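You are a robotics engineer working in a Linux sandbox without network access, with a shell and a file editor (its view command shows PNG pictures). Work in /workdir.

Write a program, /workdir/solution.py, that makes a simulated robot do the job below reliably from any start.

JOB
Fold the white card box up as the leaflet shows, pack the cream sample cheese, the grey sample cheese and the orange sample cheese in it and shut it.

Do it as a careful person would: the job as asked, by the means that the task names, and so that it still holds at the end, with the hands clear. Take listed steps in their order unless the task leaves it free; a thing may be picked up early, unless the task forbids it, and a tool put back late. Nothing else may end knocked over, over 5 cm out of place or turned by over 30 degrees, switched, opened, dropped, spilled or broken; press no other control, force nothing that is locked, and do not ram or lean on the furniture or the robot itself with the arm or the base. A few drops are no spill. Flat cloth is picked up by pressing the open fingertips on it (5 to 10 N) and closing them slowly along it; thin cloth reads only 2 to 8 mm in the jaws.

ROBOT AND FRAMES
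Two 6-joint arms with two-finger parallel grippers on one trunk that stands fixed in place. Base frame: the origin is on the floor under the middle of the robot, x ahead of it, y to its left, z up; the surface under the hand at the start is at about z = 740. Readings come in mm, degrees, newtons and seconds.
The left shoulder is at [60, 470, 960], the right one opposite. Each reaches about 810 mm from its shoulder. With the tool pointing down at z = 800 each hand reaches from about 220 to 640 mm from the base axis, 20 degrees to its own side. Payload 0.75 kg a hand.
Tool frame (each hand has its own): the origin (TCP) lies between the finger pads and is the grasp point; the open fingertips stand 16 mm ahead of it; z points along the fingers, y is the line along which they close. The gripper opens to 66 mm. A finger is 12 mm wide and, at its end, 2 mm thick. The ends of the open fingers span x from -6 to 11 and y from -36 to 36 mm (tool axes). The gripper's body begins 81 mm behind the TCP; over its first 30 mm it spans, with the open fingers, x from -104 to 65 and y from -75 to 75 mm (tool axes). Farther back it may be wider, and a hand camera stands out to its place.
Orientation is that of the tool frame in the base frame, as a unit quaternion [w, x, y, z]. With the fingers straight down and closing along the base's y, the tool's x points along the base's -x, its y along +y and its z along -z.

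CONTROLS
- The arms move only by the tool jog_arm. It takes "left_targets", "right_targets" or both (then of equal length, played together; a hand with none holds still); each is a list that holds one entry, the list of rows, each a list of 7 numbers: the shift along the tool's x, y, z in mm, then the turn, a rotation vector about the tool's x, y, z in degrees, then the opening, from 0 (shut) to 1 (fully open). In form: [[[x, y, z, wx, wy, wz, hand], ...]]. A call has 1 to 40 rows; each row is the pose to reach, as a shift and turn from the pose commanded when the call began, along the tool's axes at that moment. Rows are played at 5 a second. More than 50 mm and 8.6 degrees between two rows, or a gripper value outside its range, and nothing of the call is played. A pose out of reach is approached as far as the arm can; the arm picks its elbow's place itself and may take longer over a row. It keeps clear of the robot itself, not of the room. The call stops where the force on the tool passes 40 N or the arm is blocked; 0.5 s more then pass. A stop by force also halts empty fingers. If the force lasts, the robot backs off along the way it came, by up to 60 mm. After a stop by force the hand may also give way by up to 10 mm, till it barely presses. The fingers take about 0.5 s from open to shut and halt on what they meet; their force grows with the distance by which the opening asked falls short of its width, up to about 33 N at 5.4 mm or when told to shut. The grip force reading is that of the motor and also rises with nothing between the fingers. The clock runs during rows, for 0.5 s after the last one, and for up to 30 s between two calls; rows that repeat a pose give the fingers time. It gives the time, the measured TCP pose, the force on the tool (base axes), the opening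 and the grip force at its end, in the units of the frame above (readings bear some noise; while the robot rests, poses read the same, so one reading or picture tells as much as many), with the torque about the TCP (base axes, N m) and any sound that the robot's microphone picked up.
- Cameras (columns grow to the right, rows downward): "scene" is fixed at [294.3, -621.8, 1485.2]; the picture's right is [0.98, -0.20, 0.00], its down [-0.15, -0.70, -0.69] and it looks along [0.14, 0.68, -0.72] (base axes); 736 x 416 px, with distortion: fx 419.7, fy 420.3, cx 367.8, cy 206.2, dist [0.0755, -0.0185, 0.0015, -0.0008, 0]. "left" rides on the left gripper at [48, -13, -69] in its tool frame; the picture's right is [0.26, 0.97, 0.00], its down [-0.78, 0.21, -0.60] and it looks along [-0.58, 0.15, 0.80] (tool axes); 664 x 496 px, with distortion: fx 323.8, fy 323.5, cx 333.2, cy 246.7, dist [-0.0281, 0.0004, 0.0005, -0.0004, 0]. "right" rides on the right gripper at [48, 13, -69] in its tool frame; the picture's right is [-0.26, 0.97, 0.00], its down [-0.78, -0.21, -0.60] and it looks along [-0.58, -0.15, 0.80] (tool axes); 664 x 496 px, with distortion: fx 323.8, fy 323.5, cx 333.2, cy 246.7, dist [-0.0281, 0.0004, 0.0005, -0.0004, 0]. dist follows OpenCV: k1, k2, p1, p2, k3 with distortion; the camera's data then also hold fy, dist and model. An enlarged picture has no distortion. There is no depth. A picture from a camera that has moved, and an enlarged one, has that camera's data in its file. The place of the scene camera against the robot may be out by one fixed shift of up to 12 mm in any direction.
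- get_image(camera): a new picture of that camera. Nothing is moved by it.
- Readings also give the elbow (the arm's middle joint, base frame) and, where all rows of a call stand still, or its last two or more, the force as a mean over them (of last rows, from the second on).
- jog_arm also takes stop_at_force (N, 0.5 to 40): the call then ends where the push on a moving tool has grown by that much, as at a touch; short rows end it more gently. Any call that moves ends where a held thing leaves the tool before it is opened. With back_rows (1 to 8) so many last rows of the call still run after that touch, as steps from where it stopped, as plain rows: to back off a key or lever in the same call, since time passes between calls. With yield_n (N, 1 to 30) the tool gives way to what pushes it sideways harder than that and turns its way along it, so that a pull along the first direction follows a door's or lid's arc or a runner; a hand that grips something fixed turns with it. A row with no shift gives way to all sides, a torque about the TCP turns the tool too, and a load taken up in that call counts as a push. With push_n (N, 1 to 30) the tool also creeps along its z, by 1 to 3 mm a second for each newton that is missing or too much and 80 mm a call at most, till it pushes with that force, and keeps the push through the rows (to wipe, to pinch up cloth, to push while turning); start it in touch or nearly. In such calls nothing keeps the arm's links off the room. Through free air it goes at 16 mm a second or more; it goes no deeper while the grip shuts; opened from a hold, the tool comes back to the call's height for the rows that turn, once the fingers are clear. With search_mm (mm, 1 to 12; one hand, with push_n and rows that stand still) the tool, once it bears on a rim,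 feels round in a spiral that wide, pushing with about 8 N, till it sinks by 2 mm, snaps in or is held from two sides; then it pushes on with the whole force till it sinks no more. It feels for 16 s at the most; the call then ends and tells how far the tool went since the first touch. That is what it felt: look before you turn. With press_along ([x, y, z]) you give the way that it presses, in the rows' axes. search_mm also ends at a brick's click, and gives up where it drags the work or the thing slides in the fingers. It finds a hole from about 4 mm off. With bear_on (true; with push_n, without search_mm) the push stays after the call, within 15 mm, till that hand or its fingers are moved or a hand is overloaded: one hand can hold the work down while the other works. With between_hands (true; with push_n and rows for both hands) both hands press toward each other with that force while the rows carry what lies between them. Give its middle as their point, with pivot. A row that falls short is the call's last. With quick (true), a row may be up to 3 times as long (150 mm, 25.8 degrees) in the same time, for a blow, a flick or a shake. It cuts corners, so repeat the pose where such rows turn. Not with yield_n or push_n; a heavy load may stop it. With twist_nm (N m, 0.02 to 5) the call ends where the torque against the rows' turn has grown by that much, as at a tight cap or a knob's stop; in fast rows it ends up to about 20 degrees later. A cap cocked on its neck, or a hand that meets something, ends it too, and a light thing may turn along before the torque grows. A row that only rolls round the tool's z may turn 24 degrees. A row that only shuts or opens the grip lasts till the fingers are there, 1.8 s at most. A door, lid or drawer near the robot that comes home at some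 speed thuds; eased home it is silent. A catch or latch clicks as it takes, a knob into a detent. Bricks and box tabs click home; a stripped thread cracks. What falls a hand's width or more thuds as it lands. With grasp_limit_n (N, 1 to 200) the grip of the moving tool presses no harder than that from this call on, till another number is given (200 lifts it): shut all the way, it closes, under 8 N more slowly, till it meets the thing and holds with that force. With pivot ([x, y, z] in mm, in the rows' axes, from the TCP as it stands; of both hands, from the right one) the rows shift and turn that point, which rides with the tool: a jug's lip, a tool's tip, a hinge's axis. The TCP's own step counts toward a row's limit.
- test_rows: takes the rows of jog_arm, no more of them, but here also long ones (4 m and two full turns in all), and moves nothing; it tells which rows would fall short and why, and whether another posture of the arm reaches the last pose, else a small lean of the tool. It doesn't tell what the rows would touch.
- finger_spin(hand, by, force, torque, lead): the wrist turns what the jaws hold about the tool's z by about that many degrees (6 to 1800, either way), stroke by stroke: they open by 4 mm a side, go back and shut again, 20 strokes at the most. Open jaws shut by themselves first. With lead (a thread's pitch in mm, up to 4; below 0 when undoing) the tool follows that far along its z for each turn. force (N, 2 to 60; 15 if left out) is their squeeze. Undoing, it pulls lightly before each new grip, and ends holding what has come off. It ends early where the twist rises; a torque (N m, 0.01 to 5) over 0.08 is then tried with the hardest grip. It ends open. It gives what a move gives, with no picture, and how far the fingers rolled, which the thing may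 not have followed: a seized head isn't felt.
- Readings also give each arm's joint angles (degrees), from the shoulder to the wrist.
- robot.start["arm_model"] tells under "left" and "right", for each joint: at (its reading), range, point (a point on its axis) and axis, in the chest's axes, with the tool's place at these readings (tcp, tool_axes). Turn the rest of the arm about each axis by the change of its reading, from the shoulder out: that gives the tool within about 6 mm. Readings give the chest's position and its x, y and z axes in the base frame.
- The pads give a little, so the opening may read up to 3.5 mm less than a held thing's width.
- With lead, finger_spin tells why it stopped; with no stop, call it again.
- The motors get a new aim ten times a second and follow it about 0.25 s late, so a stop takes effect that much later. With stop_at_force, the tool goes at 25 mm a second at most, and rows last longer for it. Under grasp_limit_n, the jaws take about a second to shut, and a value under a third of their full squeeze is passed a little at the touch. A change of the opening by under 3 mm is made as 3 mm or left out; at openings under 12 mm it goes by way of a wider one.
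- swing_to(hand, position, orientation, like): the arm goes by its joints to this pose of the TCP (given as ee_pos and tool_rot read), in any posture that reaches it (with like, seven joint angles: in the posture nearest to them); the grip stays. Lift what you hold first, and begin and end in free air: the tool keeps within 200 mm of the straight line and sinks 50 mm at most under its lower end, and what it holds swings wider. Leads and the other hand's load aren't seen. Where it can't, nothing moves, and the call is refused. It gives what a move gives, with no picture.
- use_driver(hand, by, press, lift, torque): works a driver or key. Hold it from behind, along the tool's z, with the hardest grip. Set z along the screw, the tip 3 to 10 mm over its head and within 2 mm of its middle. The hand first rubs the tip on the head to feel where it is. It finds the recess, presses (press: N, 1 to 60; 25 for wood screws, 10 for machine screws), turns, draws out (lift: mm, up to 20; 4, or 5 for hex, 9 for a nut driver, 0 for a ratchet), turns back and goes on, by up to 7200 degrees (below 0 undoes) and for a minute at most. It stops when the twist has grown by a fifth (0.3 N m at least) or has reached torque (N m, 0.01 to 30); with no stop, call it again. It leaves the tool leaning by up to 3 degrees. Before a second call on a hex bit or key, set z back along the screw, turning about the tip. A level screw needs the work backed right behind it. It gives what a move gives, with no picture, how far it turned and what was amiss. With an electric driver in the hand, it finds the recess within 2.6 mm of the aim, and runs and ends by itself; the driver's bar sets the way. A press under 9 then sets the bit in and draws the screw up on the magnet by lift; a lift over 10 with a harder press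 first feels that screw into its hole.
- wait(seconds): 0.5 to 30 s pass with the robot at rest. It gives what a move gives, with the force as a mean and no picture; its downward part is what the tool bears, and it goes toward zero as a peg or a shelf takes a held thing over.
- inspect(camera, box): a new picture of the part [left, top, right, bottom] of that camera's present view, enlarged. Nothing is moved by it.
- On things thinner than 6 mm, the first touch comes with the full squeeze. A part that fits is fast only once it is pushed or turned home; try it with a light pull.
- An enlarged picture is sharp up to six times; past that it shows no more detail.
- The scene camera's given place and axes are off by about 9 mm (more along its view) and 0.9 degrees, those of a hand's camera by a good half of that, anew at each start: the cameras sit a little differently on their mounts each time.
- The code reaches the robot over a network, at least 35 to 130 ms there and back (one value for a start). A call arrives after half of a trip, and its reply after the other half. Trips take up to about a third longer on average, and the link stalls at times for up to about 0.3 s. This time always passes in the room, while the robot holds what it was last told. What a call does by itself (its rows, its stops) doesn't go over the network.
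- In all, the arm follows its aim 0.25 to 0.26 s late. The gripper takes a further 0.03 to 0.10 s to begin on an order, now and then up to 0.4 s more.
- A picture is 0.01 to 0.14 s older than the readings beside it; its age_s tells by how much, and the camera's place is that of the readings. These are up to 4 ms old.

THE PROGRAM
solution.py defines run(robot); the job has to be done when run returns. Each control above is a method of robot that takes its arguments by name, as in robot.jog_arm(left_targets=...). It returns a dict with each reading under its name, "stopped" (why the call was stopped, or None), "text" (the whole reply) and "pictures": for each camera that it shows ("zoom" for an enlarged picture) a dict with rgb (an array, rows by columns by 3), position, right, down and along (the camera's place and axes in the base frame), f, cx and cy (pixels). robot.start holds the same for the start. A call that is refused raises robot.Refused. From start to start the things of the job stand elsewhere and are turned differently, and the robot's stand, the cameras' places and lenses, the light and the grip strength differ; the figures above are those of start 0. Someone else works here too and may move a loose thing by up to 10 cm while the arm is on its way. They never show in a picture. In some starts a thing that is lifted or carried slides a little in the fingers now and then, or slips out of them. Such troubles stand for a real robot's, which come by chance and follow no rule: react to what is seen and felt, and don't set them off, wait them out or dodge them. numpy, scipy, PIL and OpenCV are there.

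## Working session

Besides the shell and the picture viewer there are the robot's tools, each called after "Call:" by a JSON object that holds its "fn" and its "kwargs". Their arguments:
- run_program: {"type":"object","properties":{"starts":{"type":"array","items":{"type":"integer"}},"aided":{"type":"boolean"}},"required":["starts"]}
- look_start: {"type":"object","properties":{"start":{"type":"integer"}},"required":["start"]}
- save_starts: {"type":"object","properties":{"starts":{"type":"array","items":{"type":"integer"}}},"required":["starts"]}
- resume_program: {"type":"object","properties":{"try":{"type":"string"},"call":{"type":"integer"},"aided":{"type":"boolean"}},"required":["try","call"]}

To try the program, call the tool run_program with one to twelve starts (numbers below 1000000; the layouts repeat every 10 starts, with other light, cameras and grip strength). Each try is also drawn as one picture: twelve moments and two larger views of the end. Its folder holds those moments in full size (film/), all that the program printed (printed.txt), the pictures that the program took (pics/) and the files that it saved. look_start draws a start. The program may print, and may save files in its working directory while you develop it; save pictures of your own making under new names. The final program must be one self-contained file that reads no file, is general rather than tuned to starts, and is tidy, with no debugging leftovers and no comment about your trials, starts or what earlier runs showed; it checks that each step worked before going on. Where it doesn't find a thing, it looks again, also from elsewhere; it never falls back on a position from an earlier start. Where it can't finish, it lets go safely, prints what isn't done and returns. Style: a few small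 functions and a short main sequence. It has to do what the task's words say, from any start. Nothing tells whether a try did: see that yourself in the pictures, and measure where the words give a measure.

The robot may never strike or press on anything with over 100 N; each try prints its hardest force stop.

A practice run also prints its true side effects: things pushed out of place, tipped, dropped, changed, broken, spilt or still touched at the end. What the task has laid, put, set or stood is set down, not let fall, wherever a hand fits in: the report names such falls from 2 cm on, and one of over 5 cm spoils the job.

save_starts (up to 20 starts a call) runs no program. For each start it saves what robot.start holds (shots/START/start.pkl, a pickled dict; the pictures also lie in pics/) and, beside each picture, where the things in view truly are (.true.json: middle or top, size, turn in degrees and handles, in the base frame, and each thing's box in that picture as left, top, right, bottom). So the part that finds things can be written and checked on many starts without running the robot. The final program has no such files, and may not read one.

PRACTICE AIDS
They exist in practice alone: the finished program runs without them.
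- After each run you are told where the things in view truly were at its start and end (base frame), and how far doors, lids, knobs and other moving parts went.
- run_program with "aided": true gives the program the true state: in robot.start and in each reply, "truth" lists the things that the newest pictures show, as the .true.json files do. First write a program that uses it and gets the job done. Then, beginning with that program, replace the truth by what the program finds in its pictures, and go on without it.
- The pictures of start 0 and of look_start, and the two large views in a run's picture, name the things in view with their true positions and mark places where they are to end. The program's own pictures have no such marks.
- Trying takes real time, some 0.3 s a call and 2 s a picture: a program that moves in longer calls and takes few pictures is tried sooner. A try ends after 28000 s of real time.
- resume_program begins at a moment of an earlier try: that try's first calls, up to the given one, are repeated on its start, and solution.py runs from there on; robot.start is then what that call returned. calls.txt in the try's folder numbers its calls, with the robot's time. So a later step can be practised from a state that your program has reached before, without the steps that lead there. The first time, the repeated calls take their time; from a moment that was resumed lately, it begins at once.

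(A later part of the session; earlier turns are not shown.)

```bash
cd /workdir; cat src/a_kin.py src/b_box.py src/c_vision.py
```

```text
"""Fold a pizza-style card box from its flat blank, pack three cheeses in it and shut it."""
from functools import partial

import cv2
import numpy as np
from scipy.spatial.transform import Rotation

X, Y, Z = np.eye(3)
SIDES = ("left", "right")


class Failed(Exception):
    """A step could not be done."""


# ---------------------------------------------------------------- poses and arm kinematics

def unit(v):
    return np.asarray(v, float) / np.linalg.norm(v)


def turn(axis, degrees, about=(0, 0, 0)):
    """4 x 4 turn about an axis through a point."""
    m = np.eye(4)
    k = np.array([[0, -axis[2], axis[1]], [axis[2], 0, -axis[0]], [-axis[1], axis[0], 0]])
    a = np.radians(degrees)
    m[:3, :3] += np.sin(a) * k + (1 - np.cos(a)) * k @ k
    m[:3, 3] = about - m[:3, :3] @ about
    return m


def motion(shift, rotvec=(0, 0, 0)):
    """4 x 4 pose from a shift (mm) and a rotation vector (degrees)."""
    m = np.eye(4)
    m[:3, :3] = Rotation.from_rotvec(np.radians(rotvec)).as_matrix()
    m[:3, 3] = shift
    return m


def shift_and_turn(m):
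    return np.r_[m[:3, 3], np.degrees(Rotation.from_matrix(m[:3, :3]).as_rotvec())]


def apply(m, points):
    return np.asarray(points, float) @ m[:3, :3].T + m[:3, 3]


SHOULDER = {"left": np.array([60., 470, 960]), "right": np.array([60., -470, 960])}
JOINT_SIGN = {"left": np.array([-1, 1, 1, -1, 1, -1]), "right": np.ones(6)}
UPPER_ARM, FOREARM, HAND = np.array([60., 0, 300]), 300.0, 199.7


def forward(side, q):
    """Tool pose at six joint angles."""
    q = q * JOINT_SIGN[side]
    return (motion(SHOULDER[side]) @ turn(Z, q[0]) @ turn(Y, q[1]) @ motion(UPPER_ARM)
            @ turn(Y, q[2] - 90) @ motion(FOREARM * X) @ turn(X, q[3]) @ turn(Y, q[4]) @ turn(X, q[5])
            @ motion(HAND * X) @ turn(Y, 90))


def inverse(side, pose):
    """Joint angles for a tool pose (elbow up, wrist bent down); None if it is out of reach."""
    w = pose[:3, 3] - HAND * pose[:3, 2] - SHOULDER[side]
    flat, span, upper = np.hypot(w[0], w[1]), np.linalg.norm(w), np.linalg.norm(UPPER_ARM)
    if span > upper + FOREARM - 3:
        return None
    rise = np.arctan2(w[2], flat) + np.arccos((upper ** 2 + span ** 2 - FOREARM ** 2) / (2 * upper * span))
    dip = np.degrees(np.arctan2(upper * np.sin(rise) - w[2], flat - upper * np.cos(rise)))
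    heading = np.degrees(np.arctan2(w[1], w[0]))
    shoulder = np.degrees(np.arctan2(UPPER_ARM[2], UPPER_ARM[0]) - rise)
    wrist = (turn(Z, heading) @ turn(Y, dip)).T[:3, :3] @ (pose @ turn(Y, -90))[:3, :3]
    q = np.r_[heading, shoulder, dip - shoulder + 90, Rotation.from_matrix(wrist).as_euler("XYX", degrees=True)]
    return q * JOINT_SIGN[side] if q[1] < 67 and q[4] < 123 and max(abs(q[3]), abs(q[5])) < 171 else None



def jacobian(side, q, tip=(0, 0, 0)):
    """Shift (mm) of a point of the tool and turn (radians) per radian of each joint, in base axes."""
    now, columns = forward(side, q), []
    for step in np.eye(6) * 0.01:
        then = forward(side, q + step)
        spin = Rotation.from_matrix(then[:3, :3] @ now[:3, :3].T).as_rotvec()
        columns.append(np.r_[apply(then, tip) - apply(now, tip), spin] / np.radians(0.01))
    return np.array(columns).T

# ---------------------------------------------------------------- the box as hinged panels
# Box frame: origin in the middle of the floor panel, y toward the double front wall, z up.

def both_halves(half):
    return half + [(-x, y) for x, y in half[::-1]]


def panel_table():
    """name: (parent, point on the crease, axis that folds it inward, outline on the flat blank)."""
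    table = {
        "floor": (None, None, None, both_halves([(76.5, 81.5), (76.5, -81.5)])),
        "front": ("floor", (0, 81.5, 0), X, both_halves([(78, 130.5), (78, 86.6), (76.5, 81.5)])),
        "rim": ("front", (0, 130.5, 0), X, both_halves([(74, 137.5), (74, 130.5)])),
        "inner": ("rim", (0, 137.5, 0), X, both_halves([(24.6, 184.6), (26.4, 187.6), (57.5, 187.6), (60, 184.6),
                                                        (70.7, 184.6), (74.3, 137.5)])),
        "back": ("floor", (0, -81.5, 0), -X, both_halves([(77, -81.5), (77, -130.5)])),
        "lid": ("back", (0, -130.5, 0), -X, both_halves([(73.2, -130.5), (73.2, -283.5)])),
        "flap": ("lid", (0, -283.5, 0), -X, both_halves([(67.7, -283.5), (56.1, -325.2)])),
    }
    for s in (1, -1):
        for name, parent, crease, axis, outline in (
            ("side", "floor", (76.5, 0), -s * Y, [(76.5, 78.4), (126, 78.4), (126, -78.4), (76.5, -78.4)]),
            ("front ear", ("side", s), (0, 78.4), X,
             [(79.7, 78.4), (79.7, 138.5), (113.4, 138.5), (124, 118.4), (124, 78.4)]),
            ("back ear", ("side", s), (0, -78.4), -X,
             [(79.7, -78.4), (124, -78.4), (124, -114.4), (113.9, -134.7), (79.7, -134.7)]),
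            ("wing", "lid", (71.7, 0), -s * Y, [(73.2, -136.9), (81, -138.4), (89.9, -144.2), (97.3, -153.3),
                                                (105.9, -166.8), (113.7, -182), (113.7, -261.4), (73.2, -277.4)]),
        ):
            table[name, s] = (parent, (s * crease[0], crease[1], 0), axis, [(s * x, y) for x, y in outline[::s]])
    return table


PANELS = panel_table()
FOLDS = list(PANELS)[1:]
HALF_CARD = 1.5
SLOTS = [[(a, 77.3), (a, 73.1), (b, 73.1), (b, 77.3)] for a, b in ((23.9, 60.8), (-60.8, -23.9))]


def box_pose(state):
    x, y, z, tip_x, tip_y, yaw = state["box"]
    return motion((x, y, z)) @ turn(Z, yaw) @ turn(X, tip_x) @ turn(Y, tip_y)


def panel_poses(folds, root=np.eye(4)):
    """Where each panel's part of the flat blank has gone, at these fold angles."""
    poses = {"floor": root}
    for name, angle in zip(FOLDS, folds):
        parent, point, axis, _ = PANELS[name]
        poses[name] = poses[parent] @ turn(axis, angle, point)
    return poses


def outline_samples(step=4):
    """Points along all panel borders: place, outward normal, panel, and the panel across a crease (or -1)."""
    names, found = list(PANELS), []
    outlines = [(i, PANELS[name][3]) for i, name in enumerate(names)] + [(0, slot) for slot in SLOTS]
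    for i, outline in outlines:
        for a, b in zip(np.array(outline), np.roll(outline, -1, 0)):
            length = np.linalg.norm(b - a)
            normal = np.array([a[1] - b[1], b[0] - a[0]]) / length
            count = int(length / step) if length > 6 else 0
            for t in (np.arange(count) + 0.5) / max(count, 1):
                p = a + t * (b - a)
                across = [j for j, name in enumerate(names) if j != i and cv2.pointPolygonTest(
                    np.float32(PANELS[name][3]), tuple(p + 0.5 * normal), False) > 0]
                found.append((*p, 0, *normal, 0, i, across[0] if across else -1))
    found = np.array(found)
    return found[:, :3], found[:, 3:6], found[:, 6].astype(int), found[:, 7].astype(int)


EDGE_POINT, EDGE_NORMAL, EDGE_PANEL, EDGE_ACROSS = outline_samples()


def on_panels(state, points, panels):
    """Base-frame places of points given on the flat blank."""
    poses = np.array(list(panel_poses(state["folds"], box_pose(state)).values()))[panels]
    return np.einsum("nij,nj->ni", poses[:, :3, :3], points) + poses[:, :3, 3]


def visible_edges(state, eye):
    """Border points that stand out as seen from eye: flat places, outward normals and panels."""
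    poses = panel_poses(state["folds"], box_pose(state))
    eyes = np.array([apply(np.linalg.inv(m), eye) for m in poses.values()])
    facing = np.sign(eyes[:, 2])
    points = EDGE_POINT + np.outer(facing[EDGE_PANEL], HALF_CARD * Z)
    crease = EDGE_ACROSS >= 0
    points[crease] += EDGE_NORMAL[crease] * HALF_CARD * 0.7
    sight = unit_rows(eyes[EDGE_PANEL] - points)
    keep = (abs(sight[:, 2]) > 0.15) & (~crease | (facing[EDGE_PANEL] < 0) & (facing[EDGE_ACROSS] > 0))
    world = on_panels(state, points, EDGE_PANEL)
    for i, (name, m) in enumerate(poses.items()):
        local = apply(np.linalg.inv(m), world)
        behind = (local[:, 2] * facing[i] < 0) & (EDGE_PANEL != i) & (EDGE_ACROSS != i)
        hit = local + (eyes[i] - local) * (local[:, 2] / (local[:, 2] - eyes[i, 2]))[:, None]
        hull = cv2.convexHull(np.float32(PANELS[name][3]))[:, 0]
        for a, b in zip(hull, np.roll(hull, -1, 0)):
            behind &= (hit[:, :2] - a) @ unit([b[1] - a[1], a[0] - b[0]]) < 2
        keep &= ~behind
    return points[keep], EDGE_NORMAL[keep], EDGE_PANEL[keep]


def unit_rows(v):
    return v / (np.linalg.norm(v, axis=-1, keepdims=True) + 1e-9)


# ---------------------------------------------------------------- cameras and model fitting
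# A state holds the box pose, the fold angles and the errors of the robot's own figures:
# per arm six joint offsets and a shoulder shift, per camera a shift, a turn and a focal error.

TABLE_Z = 740.0


def first_state():
    state = {"box": np.array([420, 0, TABLE_Z + HALF_CARD, 0, 0, 0]), "folds": np.zeros(len(FOLDS))}
    state.update({side + " arm": np.zeros(9) for side in SIDES})
    state.update({name: np.zeros(7) for name in (*SIDES, "scene")})
    return state


def arm_error(state, side, q):
    """The motion that takes the tool from where it is read to where it is."""
    error = state[side + " arm"]
    return motion(error[6:]) @ forward(side, q + error[:6]) @ np.linalg.inv(forward(side, q))


class View:
    """One picture, with its camera and the edge images that the fits use."""

    def __init__(self, name, picture, q=None):
        self.name, self.q, self.lens = name, q, picture
        self.pose = np.eye(4)
        self.pose[:3] = np.column_stack([picture[k] for k in ("right", "down", "along", "position")])
        self.rgb = picture["rgb"].astype(np.float32)
        self.white = np.log(self.rgb[..., 2] + 20)
        self.wood = np.log(self.rgb[..., 0] + 20) - self.white
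        smooth = cv2.GaussianBlur(self.rgb, (0, 0), 1)
        dark = smooth.max(2) < 0.42 * np.percentile(smooth[..., 2], 95)
        dark = cv2.morphologyEx(dark.astype(np.uint8), cv2.MORPH_OPEN, np.ones((9, 9)))
        self.clear = np.zeros(dark.shape, np.float32)
        self.clear[4:-4, 4:-4] = 1 - cv2.dilate(dark, np.ones((9, 9)))[4:-4, 4:-4]

    def camera(self, state):
        pose = self.pose @ motion(state[self.name][:3], state[self.name][3:6])
        return pose if self.q is None else arm_error(state, self.name, self.q) @ pose

    def project(self, state, points):
        p = apply(np.linalg.inv(self.camera(state)), points)
        x, y = (np.clip(p[..., i] / np.maximum(p[..., 2], 1), -2, 2) for i in (0, 1))
        k1, k2, p1, p2, k3 = self.lens.get("dist", np.zeros(5))
        r = np.minimum(x * x + y * y, 3)
        s = 1 + r * (k1 + r * (k2 + r * k3)) + state[self.name][6] / 100
        x, y = x * s + 2 * p1 * x * y + p2 * (r + 2 * x * x), y * s + p1 * (r + 2 * y * y) + 2 * p2 * x * y
        return np.stack([self.lens["cx"] + self.lens["f"] * x,
                         self.lens["cy"] + self.lens.get("fy", self.lens["f"]) * y], -1)

    def edges(self, state):
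        """The model's visible border points, with their pixels and their outward normals in the picture."""
        points, normals, panels = visible_edges(state, self.camera(state)[:3, 3])
        at, out, along = (self.project(state, on_panels(state, p, panels))
                          for p in (points, points + normals, points + np.cross(Z, normals)))
        across = unit_rows((along - at) @ [[0, 1], [-1, 0]])
        return points, panels, at, across * np.sign(((out - at) * across).sum(1))[:, None]

    def drop(self, image, blur, pixels, normals):
        """How steeply an image falls along the normals at these pixels."""
        smooth = cv2.GaussianBlur(image, (0, 0), blur)
        slope = np.dstack([cv2.Sobel(smooth, -1, *d) * self.clear * blur / 8 for d in ((1, 0), (0, 1))])
        return -(sample(slope, pixels) * normals).sum(-1)

    def match(self, state, reach):
        """For each border point the card edge within reach pixels: points, panels, pixels, normals, found."""
        points, panels, at, normals = self.edges(state)
        steps = np.arange(-reach, reach + 0.01, 0.25)
        pixels = at[:, None] + steps[:, None] * normals[:, None]
        drop = self.drop(self.white, max(0.8, reach / 8), pixels, normals[:, None])
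        best = (np.minimum(drop, 0.1 + 0.1 * drop) * (1 - 0.5 * (steps / reach) ** 2)).argmax(1)
        index = np.arange(len(at))
        found = (drop[index, best] > 0.03) & (best > 0) & (best < len(steps) - 1)
        seen = sample(self.clear, at[:, None])[:, 0] > 0.9
        return [a[seen] for a in (points, panels, pixels[index, best] - 0.3 * normals, normals, found)]


def sample(image, pixels):
    return cv2.remap(image, np.float32(pixels), None, cv2.INTER_LINEAR)


def fit(state, views, spread, prior=None, reaches=(14, 9, 6, 4, 2.5, 2.5)):
    """Fit the entries of the state that have a spread to the card's edges; also gives their covariance."""
    prior = prior or state
    free = [(key, i, s) for key, sd in spread.items() for i, s in enumerate(sd) if s > 0]

    def moved(change):
        new = {key: value.copy() for key, value in state.items()}
        for (key, i, _), d in zip(free, change):
            new[key][i] += d
        return new

    stiffness = np.diag([s ** -2.0 for _, _, s in free])
    for reach in reaches:
        blocks = []
        for view in views:
            *matches, found = view.match(state, reach)
            points, panels, pixels, normals = (a[found] for a in matches)
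            world = on_panels(state, points, panels)

            def misfit(s, key=None):
                at = view.project(s, on_panels(s, points, panels) if key in ("box", "folds") else world)
                return ((at - pixels) * normals).sum(1)

            now = misfit(state)
            blocks.append(np.column_stack([now] + [
                (misfit(moved(d), key) - now) / 0.01 if key.split()[0] in ("box", "folds", view.name) else 0 * now
                for d, (key, _, _) in zip(np.eye(len(free)) * 0.01, free)]))
        misfits, slopes = np.vstack(blocks)[:, 0], np.vstack(blocks)[:, 1:]
        pull = stiffness @ [prior[key][i] - state[key][i] for key, i, _ in free]
        change = np.zeros(len(free))
        for _ in range(6):
            weight = 0.25 / (1 + ((misfits + slopes @ change) / (reach / 4)) ** 2)
            information = slopes.T @ (slopes * weight[:, None]) + stiffness
            change = np.linalg.solve(information, pull - slopes.T @ (weight * misfits))
        state = moved(change)
    return state, np.linalg.inv(information)


def agreement(state, views, panels=None):
    """Share of the model's border points in clear view that lie on an edge, and how many those are."""
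    hits = []
    for view in views:
        _, on, _, _, found = view.match(state, 2.5)
        hits += [f for f, i in zip(found, on) if panels is None or list(PANELS)[i] in panels]
    return (np.mean(hits) if hits else 0.0), int(np.sum(hits))


def outline_score(view, pixels, normals, blur):
    """How well each set of pixels follows a card edge against the wooden table."""
    white = view.drop(view.white, blur, pixels, normals)
    wood = view.drop(-view.wood, blur, pixels, normals)
    return np.clip(np.minimum(white, wood), 0, 0.06).sum(1)


def search_box(state, view, reach, swing):
    """Try places within reach mm and turns within swing degrees; gives the state that suits the picture best."""
    steps = np.arange(-reach, reach + 1, 6.0)
    shifts = np.array([(x, y, 0) for x in steps for y in steps])
    best = (-1, None)
    for yaw in np.arange(-swing, swing + 1, 3):
        trial = dict(state, box=state["box"] + [0, 0, 0, 0, 0, yaw])
        points, panels, _, normals = (a[::5] for a in view.edges(trial))
        pixels = view.project(trial, on_panels(trial, points, panels) + shifts[:, None])
        score = outline_score(view, pixels, normals, max(1.5, view.lens["f"] / 330))
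        if score.max() > best[0]:
            best = (score.max(), dict(trial, box=trial["box"] + np.r_[shifts[score.argmax()], 0, 0, 0]))
    return best[1]


def search_wrist(state, view):
    """Coarse turn of a wrist that brings the model onto the blank in its camera's picture."""
    steps = np.arange(-48, 49, 3.0)
    shifts = np.array([(x, y) for x in steps for y in steps])
    best = (-1, None)
    for roll in range(-6, 7, 2):
        trial = dict(state, **{view.name: state[view.name] + [0, 0, 0, 0, 0, roll, 0]})
        _, _, at, normals = view.edges(trial)
        score = outline_score(view, at[::2] + shifts[:, None], normals[::2], 3)
        if score.max() > best[0]:
            x, y = np.degrees(shifts[score.argmax()] / view.lens["f"]) * 0.85
            best = (score.max(), dict(state, **{view.name: trial[view.name] + [0, 0, 0, y, -x, 0, 0]}))
    return best[1]
```

```bash
cd /workdir; cat src/d_move.py src/e_calib.py src/e_look.py
```

```text
# ---------------------------------------------------------------- moving the hands

FULL_OPENING = 66.0
STICTION = np.array([0.25, 0.9, 0.55, 0.25, 0.27, 0.5])  # degrees by which each joint trails its aim
SAG = np.array([0, 1.25, 0.35, 0, 0.2, 0])  # degrees by which each joint hangs below its aim
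STIFFNESS = np.array([60, 290, 250, 20, 40, 12])  # N m per radian


class Aim:
    """A tool pose given by where a point of the tool goes, with an opening and a force to exert there."""

    def __init__(self, point, pointing, closing, tip=(3, 0, 16), opening=None, push=(0, 0, 0)):
        z = unit(pointing)
        y = unit(closing - z * (z @ closing))
        self.pose = np.eye(4)
        self.pose[:3, :3] = np.column_stack([np.cross(y, z), y, z])
        self.pose[:3, 3] = point - self.pose[:3, :3] @ tip
        self.tip, self.opening, self.push = tip, opening, push


def between(a, b, t):
    step = shift_and_turn(np.linalg.inv(a) @ b) * t
    return a @ motion(step[:3], step[3:])


class Hand:
    """One arm: where it was last aimed, and which way its joints' friction is loaded."""

    def __init__(self, side):
        self.side = side
        self.command = None
        self.row = np.r_[np.zeros(6), FULL_OPENING, np.zeros(6)]  # joint angles, opening, joint preload
        self.lag = np.zeros(6)

    def restart(self, command, q):
        self.command, self.row, self.lag = command, np.r_[q, self.row[6], np.zeros(6)], np.zeros(6)


class Rig:
    """The robot, with what it has learned about itself and the box."""

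    def __init__(self, robot):
        self.robot, self.reading = robot, robot.start
        self.state = first_state()
        self.hands = {side: Hand(side) for side in SIDES}

    def joints(self, side):
        return np.delete(self.reading[side + "_joint angles"], 2)

    def read_pose(self, side):
        w, x, y, z = self.reading[side + "_tool_rot"]
        return motion(self.reading[side + "_ee_pos"], Rotation.from_quat([x, y, z, w]).as_rotvec(degrees=True))

    def pose(self, side):
        """Where the tool truly is."""
        return arm_error(self.state, side, self.joints(side)) @ self.read_pose(side)

    def goal(self, side):
        """Where the tool is meant to be."""
        error = self.state[side + " arm"]
        return motion(error[6:]) @ forward(side, self.hands[side].row[:6] + error[:6])

    def solve(self, side, pose):
        """Joint readings at which the tool is truly at this pose, or None."""
        error = self.state[side + " arm"]
        q = inverse(side, motion(-error[6:]) @ pose)
        return None if q is None else q - error[:6]

    def swing(self, side, pose):
        """Go to a pose by the joints; after this the commanded pose is known exactly."""
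        x, y, z, w = Rotation.from_matrix(pose[:3, :3]).as_quat()
        hand, q = self.hands[side], inverse(side, pose)
        self.reading = self.robot.swing_to(hand=side, position=pose[:3, 3].tolist(), orientation=[w, x, y, z],
                                           like=np.insert(q, 2, 0).tolist())
        hand.restart(pose, q)

    def plan(self, side, aims, speed):
        """Rows of joint angles, opening and joint preload, in one list per aim."""
        row, pose, legs = self.hands[side].row, self.goal(side), []
        for aim in aims:
            q = self.solve(side, aim.pose)
            if q is None:
                raise Failed(f"the {side} hand cannot reach {aim.pose[:3, 3].round()}")
            torque = jacobian(side, q, aim.tip)[:3].T @ aim.push / 1000
            end = np.r_[q, row[6] if aim.opening is None else aim.opening, np.degrees(torque / STIFFNESS)]
            step = shift_and_turn(np.linalg.inv(pose) @ aim.pose)
            count = int(1 + max(np.linalg.norm(step[:3]) * 5 / speed,
                                max(np.linalg.norm(step[3:]) / 6.5, abs(q - row[:6]).max() / 10) / max(speed / 200, 1)))
            leg = np.linspace(row, end, count + 1)
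            for i in range(1, count):
                straight = self.solve(side, between(pose, aim.pose, i / count))
                leg[i, :6] = np.nan if straight is None else straight
            if not abs(np.diff(leg[:, :6], axis=0)).max() < 25:
                leg = np.linspace(row, end, 2 * count + 1)
            legs.append(leg)
            row, pose = end, aim.pose
        return legs

    def move(self, speed=200, options=None, **paths):
        """Take one or both hands through their aims, in step with each other."""
        legs = {side: self.plan(side, path, speed) for side, path in paths.items()}
        tracks = {side: [self.hands[side].row] for side in legs}
        for i in range(max(map(len, legs.values()))):
            count = max(len(leg[i]) - 1 for leg in legs.values() if i < len(leg))
            for side, track in tracks.items():
                leg = legs[side][i] if i < len(legs[side]) else np.array([track[-1]] * 2)
                at = np.arange(1, count + 1) / count * (len(leg) - 1)
                track += list(np.array([np.interp(at, range(len(leg)), column) for column in leg.T]).T)
        self.play({side: self.commands(side, track[1:]) for side, track in tracks.items()}, **(options or {}))

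    def commands(self, side, track):
        """Commanded poses that lead each joint by its friction, sag and preload, so that it follows the track."""
        hand, commands = self.hands[side], []
        for row in track:
            hand.lag = np.clip(hand.lag + (row[:6] - hand.row[:6]) * 2, -STICTION, STICTION)
            hand.row = row
            commands.append((forward(side, row[:6] + row[7:] + hand.lag - SAG), row[6] / FULL_OPENING))
        return commands

    def play(self, aims, **options):
        aims = self.in_short_rows(aims, 3 if options.get("quick") else 1)
        for first in range(0, len(next(iter(aims.values()))), 40):
            rows = {}
            for side, poses in aims.items():
                back = np.linalg.inv(self.hands[side].command)
                rows[side + "_targets"] = [[[*shift_and_turn(back @ pose).tolist(), float(np.clip(opening, 0, 1))]
                                            for pose, opening in poses[first:first + 40]]]
                self.hands[side].command = poses[first:first + 40][-1][0]
            self.reading = self.robot.jog_arm(**rows, **options)
            if self.reading["stopped"] or "out of reach" in self.reading["text"]:
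                for side in SIDES:
                    self.hands[side].restart(forward(side, self.joints(side) - SAG), self.joints(side))
                raise Failed(f"the arm was stopped: {self.reading['stopped'] or self.reading['text'][-250:]}")

    def rise(self, side, height):
        """Let go, lift a hand straight up, and learn its commanded pose anew."""
        now, opening = self.pose(side), min(self.reading[side + "_gripper_width"] + 8, FULL_OPENING)
        lifts = [motion(h * Z - (h > 70) * 20 * unit(now[:3, 3] - SHOULDER[side])) @ now for h in (0, 0, 0, 30, 60, height)]
        track = [np.r_[q, opening, np.zeros(6)] for q in (self.solve(side, pose) for pose in lifts) if q is not None]
        if track and now[2, 3] < TABLE_Z + 200:
            self.play({side: self.commands(side, track)})
        self.swing(side, forward(side, self.hands[side].row[:6] - SAG))

    def in_short_rows(self, aims, stretch):
        """Split rows that are longer than a call allows."""
        short, last = {side: [] for side in aims}, {side: self.hands[side].command for side in aims}
        for row in zip(*aims.values()):
            steps = [shift_and_turn(np.linalg.inv(last[side]) @ pose) for side, (pose, _) in zip(aims, row)]
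            count = int(1 + max(max(np.linalg.norm(s[:3]) / 48, np.linalg.norm(s[3:]) / 8.3) for s in steps) / stretch)
            for side, (pose, opening) in zip(aims, row):
                short[side] += [(between(last[side], pose, (i + 1) / count), opening) for i in range(count)]
                last[side] = pose
        return short

    def view(self, name, part=None):
        """A new picture of a camera, or an enlarged part of it."""
        if part is None:
            picture = self.robot.get_image(camera=name)["pictures"][name]
        else:
            picture = self.robot.inspect(camera=name, box=part)["pictures"]["zoom"]
        return View(name, picture, self.joints(name) if name in SIDES else None)

    def scene_view(self, middle, radius):
        """The scene camera's enlarged picture of what lies within radius mm of a point."""
        whole = View("scene", self.robot.start["pictures"]["scene"])
        ring = [middle + radius * np.array([np.cos(a), np.sin(a), 0]) for a in np.arange(0, 6.3, 0.5)]
        pixels, size = whole.project(self.state, np.array(ring)), whole.rgb.shape[1::-1]
        low, high = np.clip(pixels.min(0), 0, np.subtract(size, 20)), np.clip(pixels.max(0), 20, size)
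        return self.scene_part(low, high)

    def scene_part(self, low, high):
        return self.view("scene", [int(v) for v in (*low, *high)])


# ---------------------------------------------------------------- finding the box, calibrating on it

OUTWARD = {"left": 1, "right": -1}
BOX_LOOSE = [30, 30, 0, 0, 0, 10]
ARM_SPREAD = [1.5, 1.5, 1.5, 2.5, 2, 2.5, 1.5, 1.5, 1.5]
CAMERA_SPREAD = [6, 6, 6, 0.6, 0.6, 0.6, 0.4]


def leaning(side, point, lean=0.0, sway=0.0, roll=0.0):
    """Fingertips at point, leaning away from the shoulder, swayed sideways and rolled about the fingers."""
    away = np.subtract(point, SHOULDER[side])
    m = turn(Z, np.degrees(np.arctan2(away[1], away[0]))) @ turn(Y, -lean) @ turn(X, sway) @ turn(Z, -roll)
    return Aim(np.asarray(point, float), -m[:3, 2], m[:3, 1])


def rest_pose(side):
    """Out of the scene camera's way."""
    return leaning(side, (235, OUTWARD[side] * 615, 990))


def watch_pose(side, point):
    """Above and short of a point on the table, which the hand's camera then has in full view."""
    toward = unit((SHOULDER[side] - point) * (1, 1, 0))
    return leaning(side, np.r_[(point + 185 * toward)[:2], TABLE_Z + 215], -5)


def survey_poses(rig, side):
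    """Varied postures from which the wrist camera sees the blank."""
    s, poses = OUTWARD[side], []
    for x, y, height, lean, sway, roll in ((-60, 60, 170, 15, 0, 0), (-40, 60, 100, 10, 20, 60),
                                           (-80, 40, 130, 35, -20, 70), (-20, 80, 90, 5, -20, 0),
                                           (-60, 40, 110, 35, 15, -40), (0, 90, 150, 10, -10, -70),
                                           (-90, 60, 90, 0, 20, -50)):
        point = np.array([rig.state["box"][0] + x, rig.state["box"][1] - 50 + s * (y + 30), TABLE_Z + height])
        for _ in range(30):
            pose = leaning(side, point, lean, s * sway, -s * roll)
            if inverse(side, motion(15 * unit(point - SHOULDER[side])) @ pose.pose) is not None:
                poses.append(pose)
                break
            point = point + 10 * unit((SHOULDER[side] - point) * [1, 1, 0])
    return poses


def calibrate(rig):
    """Find the flat blank, and fit the errors of cameras and arms to its outline."""
    for side in SIDES:
        rig.swing(side, rest_pose(side).pose)
    scene, spread = rig.view("scene"), {"box": BOX_LOOSE, "scene": CAMERA_SPREAD}
    rig.state, _ = fit(search_box(first_state(), scene, 180, 36), [scene], spread, reaches=(6, 4, 2.5, 2.5))
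    prior, middle = dict(first_state(), box=rig.state["box"]), apply(box_pose(rig.state), (0, -70, 0))
    views = [rig.scene_view(middle, 260)]
    for side in SIDES:
        spread.update({side: CAMERA_SPREAD, side + " arm": ARM_SPREAD})
        for i, pose in enumerate(survey_poses(rig, side)):
            rig.move(**{side: [pose]})
            views.append(rig.view(side))
            if i == 0:
                rig.state, _ = fit(search_wrist(rig.state, views[-1]), views[-1:], {side: [30, 30, 30, 5, 5, 5]})
            rig.state, _ = fit(rig.state, views, spread, prior, reaches=(14, 7, 4, 2.5))
        rig.move(**{side: [rest_pose(side)]})
    views.append(rig.scene_view(middle, 260))
    calnote(rig, views + [scene], prior)
    if min(agreement(rig.state, [view])[0] for view in views) < 0.5:
        raise Failed("the blank was not found, or was moved meanwhile")
    return views + [scene]


def table_edge(state, views):
    """The x at which the wooden table begins, next to the robot."""
    xs, ys = np.arange(200, 400, 3.0), np.arange(-300, 101, 10.0)
    points = np.dstack([*np.meshgrid(xs, ys), np.full((len(ys), len(xs)), TABLE_Z)])
    wood = np.zeros(points.shape[:2], bool)
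    for view in views:
        pixels = view.project(state, points)
        wood |= (sample(view.wood, pixels) > 0.4) & (sample(view.clear, pixels) > 0.5)
    return xs[np.argmax(wood.mean(0) > 0.15)]


# ---------------------------------------------------------------- keeping track of the box

def with_folds(state, angles):
    return dict(state, folds=np.array([angles.get(name, now) for name, now in zip(FOLDS, state["folds"])], float))


def look(rig, expected=None):
    """Update the box's place and folds from all three cameras."""
    rig.state = with_folds(rig.state, expected or {})
    views = [rig.scene_view(apply(box_pose(rig.state), (0, -60, 20)), 280), rig.view("left"), rig.view("right")]
    looknote(rig, views, expected or {})


def stand_back(rig):
    """Take both hands up to where their cameras see the box."""
    rig.move(**{side: [watch_pose(side, apply(box_pose(rig.state), (0, y, 0)))]
                for side, y in (("left", 0), ("right", -110))})
```

```bash
cd /workdir; cat src/f_stance.py
```

```text
# ---------------------------------------------------------------- holding and folding card

HOLD_FORCE = 16.0
TABLE_FRICTION = 0.3


class Stance:
    """A hand's attitude in a frame: fingers along -z, jaws along x, leaning toward +y by lean degrees."""

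    def __init__(self, frame, lean=0.0, facing=1):
        self.frame, self.lean, self.facing = frame, lean, facing

    def aim(self, x, z, finger, opening, roll=0.0, y=0.0, push=(0, 0, 0), grip=None):
        """The outer (1) or inner (-1) fingertip at x, y, z; a roll above 0 raises the outer one."""
        axes = self.frame[:3, :3]
        hand = axes @ (turn(Y, -roll) @ turn(X, self.lean))[:3, :3]
        corner = 2.5 + 8 * np.clip(-self.facing * self.lean / 5, -1, 1)
        return Aim(apply(self.frame, (x, y, z)), -hand[:, 2], self.facing * hand[:, 0],
                   (corner, self.facing * finger * (opening / 2 + 1), 16), opening if grip is None else grip,
                   axes @ push)

    def span(self, inner, outer, push=(0, 0)):
        """Both fingertips at given x, z."""
        x, z = np.subtract(outer, inner)
        return self.aim(*inner, -1, np.hypot(x, z) - 2, np.degrees(np.arctan2(z, x)), 0, (push[0], 0, push[1]))


def crease_frame(state, name):
    """Frame on a panel's crease: x along the unfolded panel, z off the inner face of the panel it hangs on."""
    parent, point, axis, _ = PANELS[name]
    frame = motion(point)
    frame[:3, :3] = np.column_stack([np.cross(Z, axis), -axis, Z])
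    return panel_poses(state["folds"], box_pose(state))[parent] @ frame


def on_arc(angle, radius, behind=0.0):
    """Place in a crease frame of a point behind the outer face of a panel at this angle."""
    a = np.radians(angle)
    return radius * np.cos(a) + behind * np.sin(a), radius * np.sin(a) - behind * np.cos(a)


def pressing(side, point, force=0.0, drag=(0, 0, 0)):
    """Nearly shut fingertips on a point, pressing down; the hand leans as far as its reach needs."""
    reach = np.linalg.norm((point - SHOULDER[side])[:2])
    axes = leaning(side, point, np.interp(reach, (590, 690), (15, 45))).pose[:3, :3]
    return Aim(point, axes[:, 2], axes[:, 1], (10.5, 0, 16), 8, np.add(drag, (0, 0, -force)))


def slide_box(rig, goal, spots, force=10.0):
    """Press both hands on the card and slide it over the table to goal (x, y, yaw), sideways first."""
    start = rig.state["box"]
    change = np.r_[goal[:2], start[2:5], goal[2]] - start

    def at(side, part, height=0.0):
        box = start + change * [part ** 2, part * (2 - part), 0, 0, 0, part ** 2]
        return apply(box_pose({"box": box}), (*spots[side], HALF_CARD + height))

    def dragging(side, part):
        return pressing(side, at(side, part), force, TABLE_FRICTION * force * unit(at(side, part) - at(side, part - 0.2)))

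    rig.move(**{side: [pressing(side, at(side, 0, h)) for h in (90, 15)] for side in SIDES})
    rig.move(50, **{side: [pressing(side, at(side, 0), f) for f in (0, force / 2, force)] for side in SIDES})
    rig.move(70, **{side: [dragging(side, part) for part in np.linspace(0, 1, 7)] for side in SIDES})
    rig.move(70, **{side: [pressing(side, at(side, 1, h), f)
                           for h, f in ((0, force), (0, force / 2), (0, 0), (15, 0), (90, 0))] for side in SIDES})
    rig.state["box"] = start + change


class Hold:
    """One hand that pins the card to the table while the other works."""

    def __init__(self, rig, side, spot, lean=35, facing=1, force=HOLD_FORCE, run_in=0, roll=0):
        self.rig, self.side, self.force, self.run_in, self.roll = rig, side, force, run_in, roll
        self.stance = Stance(box_pose(rig.state) @ motion((*spot, HALF_CARD)), -OUTWARD[side] * lean, facing)

    def aim(self, height=0.0, share=1.0, drag=(0, 0, 0), short=0.0):
        aim = self.stance.aim(0, height, -np.sign(self.roll), 8, self.roll, OUTWARD[self.side] * short)
        aim.push = np.add(drag, (0, 0, -self.force * share))
        return aim

    def above(self):
        return self.aim(100, 0, short=50 + self.run_in)

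    def __enter__(self):
        self.rig.move(**{self.side: [self.above(), self.aim(10, 0, short=self.run_in)]})
        self.rig.move(50, **{self.side: [self.aim(8, 0)] + [self.aim(0, share) for share in (0, 0.5, 1)]})
        return self

    def __exit__(self, failure, *_):
        if failure is None:
            self.rig.move(150, **{self.side: [self.aim(0, 0.5), self.aim(0, 0), self.aim(8, 0), self.aim(10, 0, short=self.run_in), self.above()]})

    def against(self, speed, side, aims, options=None):
        """Move the other hand, and take up the sideways push that it gives."""
        self.rig.move(speed, options, **{side: aims, self.side: [self.aim(drag=aim.push * [-0.7, -0.7, 0]) for aim in aims]})


def pry_up(hold, side, stance, length, y, force, roll=24):
    """Pin the card beside a crease with one finger, and lift the panel's edge with the other till it stays up."""
    def aim(turned, width, z=HALF_CARD, press=0.0, shove=0.0, grip=None):
        return stance.aim(pin, z + max(turned, 0) / 20, -1, width, turned, y, shove * inward - press * Z, grip)

    def span(turned):
        return -pin * np.cos(np.radians(turned)) + np.sqrt(length ** 2 - (pin * np.sin(np.radians(turned))) ** 2)

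    rig, pin = hold.rig, max(length - 62, -16)
    inward = unit((apply(np.linalg.inv(stance.frame), hold.stance.frame[:3, 3]) - (length, y, 0)) * (1, 1, 0))
    rig.move(**{side: [aim(0, FULL_OPENING, 70)]})
    for level in (-2.3, -2.3, -3, -1.7, -3, -2.3):
        rig.move(options={"grasp_limit_n": 14}, **{side: [aim(level, FULL_OPENING, 14)]})
        rig.move(40, **{side: [aim(level, FULL_OPENING, press=share * force) for share in (0, 0.5, 1)]})
        hold.against(40, side, [aim(level - i / 20, span(0), press=force, shove=2 * i, grip=0) for i in (1, 2, 3)])
        hold.against(60, side, [aim(turned, span(turned), press=force, shove=7, grip=0) for turned in np.arange(1, roll, 3.2)])
        tipnote(rig, "rolled", side, stance)
        width = rig.reading[side + "_gripper_width"]
        held = width > length * 0.6 and rig.reading[side + "_finger_force"] > 4
        hold.against(80, side, [aim(roll, span(roll), press=force / 2, grip=0), aim(roll, span(roll) + 4),
                                aim(roll, span(roll) + 4, 14), aim(roll / 2, FULL_OPENING, 45)])
        if held:
            return
    raise Failed("the edge of a panel could not be lifted")


def crease_push(angle, radius, stiffness):
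    """The force in a crease frame that holds a panel at this angle."""
    force = stiffness * np.radians(6 + 0.45 * angle) * 1000 / radius
    return -force * np.sin(np.radians(angle)), 0, force * np.cos(np.radians(angle))


class Sweep:
    """A fingertip that gets under the lifted edge of a panel and carries it round its crease."""

    def __init__(self, rig, side, stance, length, y, start, rolls=(-12, -12), stiffness=0.24, knuckle=0.0):
        self.rig, self.side, self.stance, self.length, self.y = rig, side, stance, length, y
        self.start, self.rolls, self.stiffness, self.knuckle = start, rolls, stiffness, knuckle

    def aim(self, angle, clear=0.0):
        roll = np.interp(angle, (self.start, 50), self.rolls)
        ramp = np.radians(min(5 - roll, 90 - angle))
        overlap = np.interp(angle, (self.start, 60), (self.length * np.sin(np.radians(self.start)) - 1.5, 13))
        x, z = np.sum([on_arc(0.42 * angle, self.knuckle), on_arc(angle, self.length - self.knuckle, HALF_CARD + clear),
                       (-overlap * np.sin(ramp) - np.interp(angle, (self.start, 70), (4, 0)), -overlap * np.cos(ramp))], 0)
        return self.stance.aim(x, z, 1, np.interp(angle, (40, 100, 125), (62, 26, 13)), roll, self.y,
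                               crease_push(angle, self.length - 8, self.stiffness * (clear == 0)))

    def beyond(self, height):
        return self.stance.aim(self.length + 10, height, 1, 62, self.rolls[0], self.y)

    def carry(self, hold, top):
        beyond = [self.beyond(height) for height in (60, 20, 1)]
        self.rig.move(options={"grasp_limit_n": 200}, **{self.side: beyond[:2]})
        self.rig.move(50, **{self.side: beyond[2:]})
        hold.against(70, self.side, [self.aim(angle) for angle in np.linspace(self.start, top, 2 + top // 11)])
        note(self.rig, "top")

    def leave(self, top):
        back = [self.aim(angle, 6) for angle in np.linspace(top - 10, top / 2, 5)]
        self.rig.move(120, **{self.side: back + [self.stance.aim(self.length + 5, 85, 1, 26, self.rolls[1], self.y)]})


def fold_ear(hold, side, s, end, pinch):
    """Swing an ear in with one finger and pinch it toward its wall, so that it springs back to a right angle."""
    frame = box_pose(hold.rig.state) @ motion((s * 76.5, end * 78.4, 0), (0, 0, 90 - 90 * s))
    stance = Stance(frame, -s * end * 42, s)

    def aim(inner, along, z, outer, push=(0, 0)):
        return stance.aim(inner, z, -1, outer - inner, 0, s * end * along, (push[0], s * end * push[1], 0))

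    hold.rig.move(**{side: [aim(33, 50, 75, 41), aim(33, 50, 17, 41)]})
    hold.against(80, side, [aim(20, 50, 18, 38), aim(-5, 45, 20, 34, (-0.8, -0.4)), aim(-25, 30, 23, 32, (-0.7, -1.2)),
                            aim(-35, 9, 25, 28, (0, -2)), aim(-33, -12, 24, 14, (1, -2.2)), aim(-23, -25, 22, 3, (0, -1.7))])
    note(hold.rig, "swung")
    hold.against(60, side, [aim(1 - pinch, -31, 22, 1, (-1, -0.5))] * 4)
    note(hold.rig, "pinched")
    hold.against(80, side, [aim(-23, -25, 22, 1.5, (-1, -1)), aim(-29, -16, 28, 1.5, (-0.7, -1))])
    note(hold.rig, "nudged")
    hold.against(80, side, [aim(-29, -12, 55, 2), aim(-30, 20, 85, 10)])


def on_roll(wall, curl, radius):
    """Place in the front crease's frame of a point on the inner wall's outer face."""
    return np.sum([on_arc(wall, 49), on_arc(wall + min(curl - 15, 90), 7), on_arc(wall + curl, radius, HALF_CARD)], 0)


def lift_hook(hold, hook):
    """Take the hook between the fingers and lift the front wall off the table with it."""
    stance = Stance(crease_frame(hold.rig.state, "front"), -22, 1)

    def aim(wall, opening, height=26, lift=0.0):
        x, z = np.add(on_arc(wall, 49), on_arc(hook + wall / 2, height))
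        return stance.aim(x + 1, z, 0, opening, hook - 90 + wall / 2, 0, (0, 0, lift))

    hold.rig.move(left=[aim(0, 56, 90), aim(0, 56)])
    hold.rig.move(left=[aim(0, 0)] * 3); note(hold.rig, "grasped")
    hold.against(60, "left", [aim(wall, 0, lift=4) for wall in (5, 15, 27, 40)]); note(hold.rig, "lifted")
    hold.rig.robot.wait(seconds=4)
    hold.against(80, "left", [aim(28, 0), aim(20, 0), aim(18, 50), aim(14, 50, 80)]); note(hold.rig, "let go")


def behind_front(frame, angle, clear=(0, 0)):
    """The outer finger behind the front wall at this angle, the inner one over the hook."""
    x, z = on_arc(angle, 39, HALF_CARD)
    push = np.add(crease_push(angle, 40, 0.24 * min(1, 65 / angle)), (0, 0, -2 * (angle > 60))) * (not any(clear))
    return Stance(frame).aim(x + clear[0], max(z, 6) + clear[1], 1, FULL_OPENING, np.interp(angle, (60, 88), (-55, -40)), 0, push)


def raise_front(hold, frame, start, top):
    hold.rig.move(left=[behind_front(frame, start, clear) for clear in ((40, 80), (24, 35), (18, 6))])
    hold.rig.move(60, left=[behind_front(frame, start, (x, 0)) for x in (16, 4)]); note(hold.rig, "under")
    hold.against(60, "left", [behind_front(frame, angle) for angle in np.linspace(start + 12, top, (top - start) // 11)])
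    note(hold.rig, "raised")


def leave_front(rig, frame):
    rig.move(80, left=[behind_front(frame, angle, (3, 0)) for angle in (75, 60, 45)]
             + [behind_front(frame, 40, clear) for clear in ((20, 6), (50, 60))])


def roll_over(hold, frame):
    """One finger keeps the front wall upright, while the other presses the inner wall down."""
    rig, bias = hold.rig, 0.0
    for curl, radius, push in ((62, 30, (-6, 0)), (82, 30, (-5, -1)), (100, 30, (-3, -3)), (115, 31, (-1, -4)), (130, 33, (0, -5)), (145, 34, (0, -4)), (160, 35, (0, -3))):
        x, z = on_roll(90, curl, radius)
        drop, stance = max(z - 39, 0), Stance(frame, np.interp(curl, (82, 130), (0, -14)))
        aim = stance.aim(x, z, -1, np.hypot(1.5 - x, drop), -np.degrees(np.arctan2(drop, 1.5 - x)), 0, (push[0] + bias, 0, push[1]))
        hold.against(40, "left", [aim])
        error = stance.frame[:3, 0] @ (rig.pose("left") - aim.pose)[:3, 3]
        bias = np.clip(bias - 0.3 * error, -3, 3)
        note(rig, "roll")


def lock_front(rig, stance):
    """Pinch the double wall and rock it: leaning out lifts the tabs over the floor, leaning in drives them home."""
    def aim(roll, width=10, press=0.0):
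        return stance.aim(1 - width / 2, 14, 0, 0, roll, 0, (0, 0, -press))

    rig.move(40, left=[aim(2, 18)] * 5); note(rig, "shut")
    clicks = 0
    for out in (-9, -6, -11, -6, -9):
        rig.move(40, left=[aim(roll, 12) for roll in (0, out / 3, out * 2 / 3, out, out, -4, -4)]); note(rig, "out")
        clicks += rig.reading["text"].count("click")
        rig.move(40, left=[aim(roll, 10, press) for roll, press in ((-1, 3), (2, 7), (5, 11), (8, 13), (8, 13))]); note(rig, "in")
        clicks += rig.reading["text"].count("click")
        if clicks >= 2:
            break
    rig.move(80, left=[aim(0), stance.aim(-4, 14, 0, 30), stance.aim(-4, 70, 0, 30), stance.aim(-4, 70, 0, 4)])
    rig.move(40, left=[stance.aim(-4, z, 0, 4, 0, 0, (0, 0, -press))
                       for z, press in ((70, 0), (70, 0), (58, 0), (51, 7), (51, 14), (51, 14), (51, 5), (70, 0))]); note(rig, "pressed")


def on_flap(frame, wall, clear=(0, 0)):
    """The outer finger on the outside of the standing flap, with back wall and lid in line at this angle."""
    x, z = np.add(on_arc(wall, 202), on_arc(wall + 68, 20, HALF_CARD)) + clear
    return Stance(frame, 0, -1).aim(x, z, 1, FULL_OPENING, np.interp(wall, (0, 90), (-45, -30)))
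```

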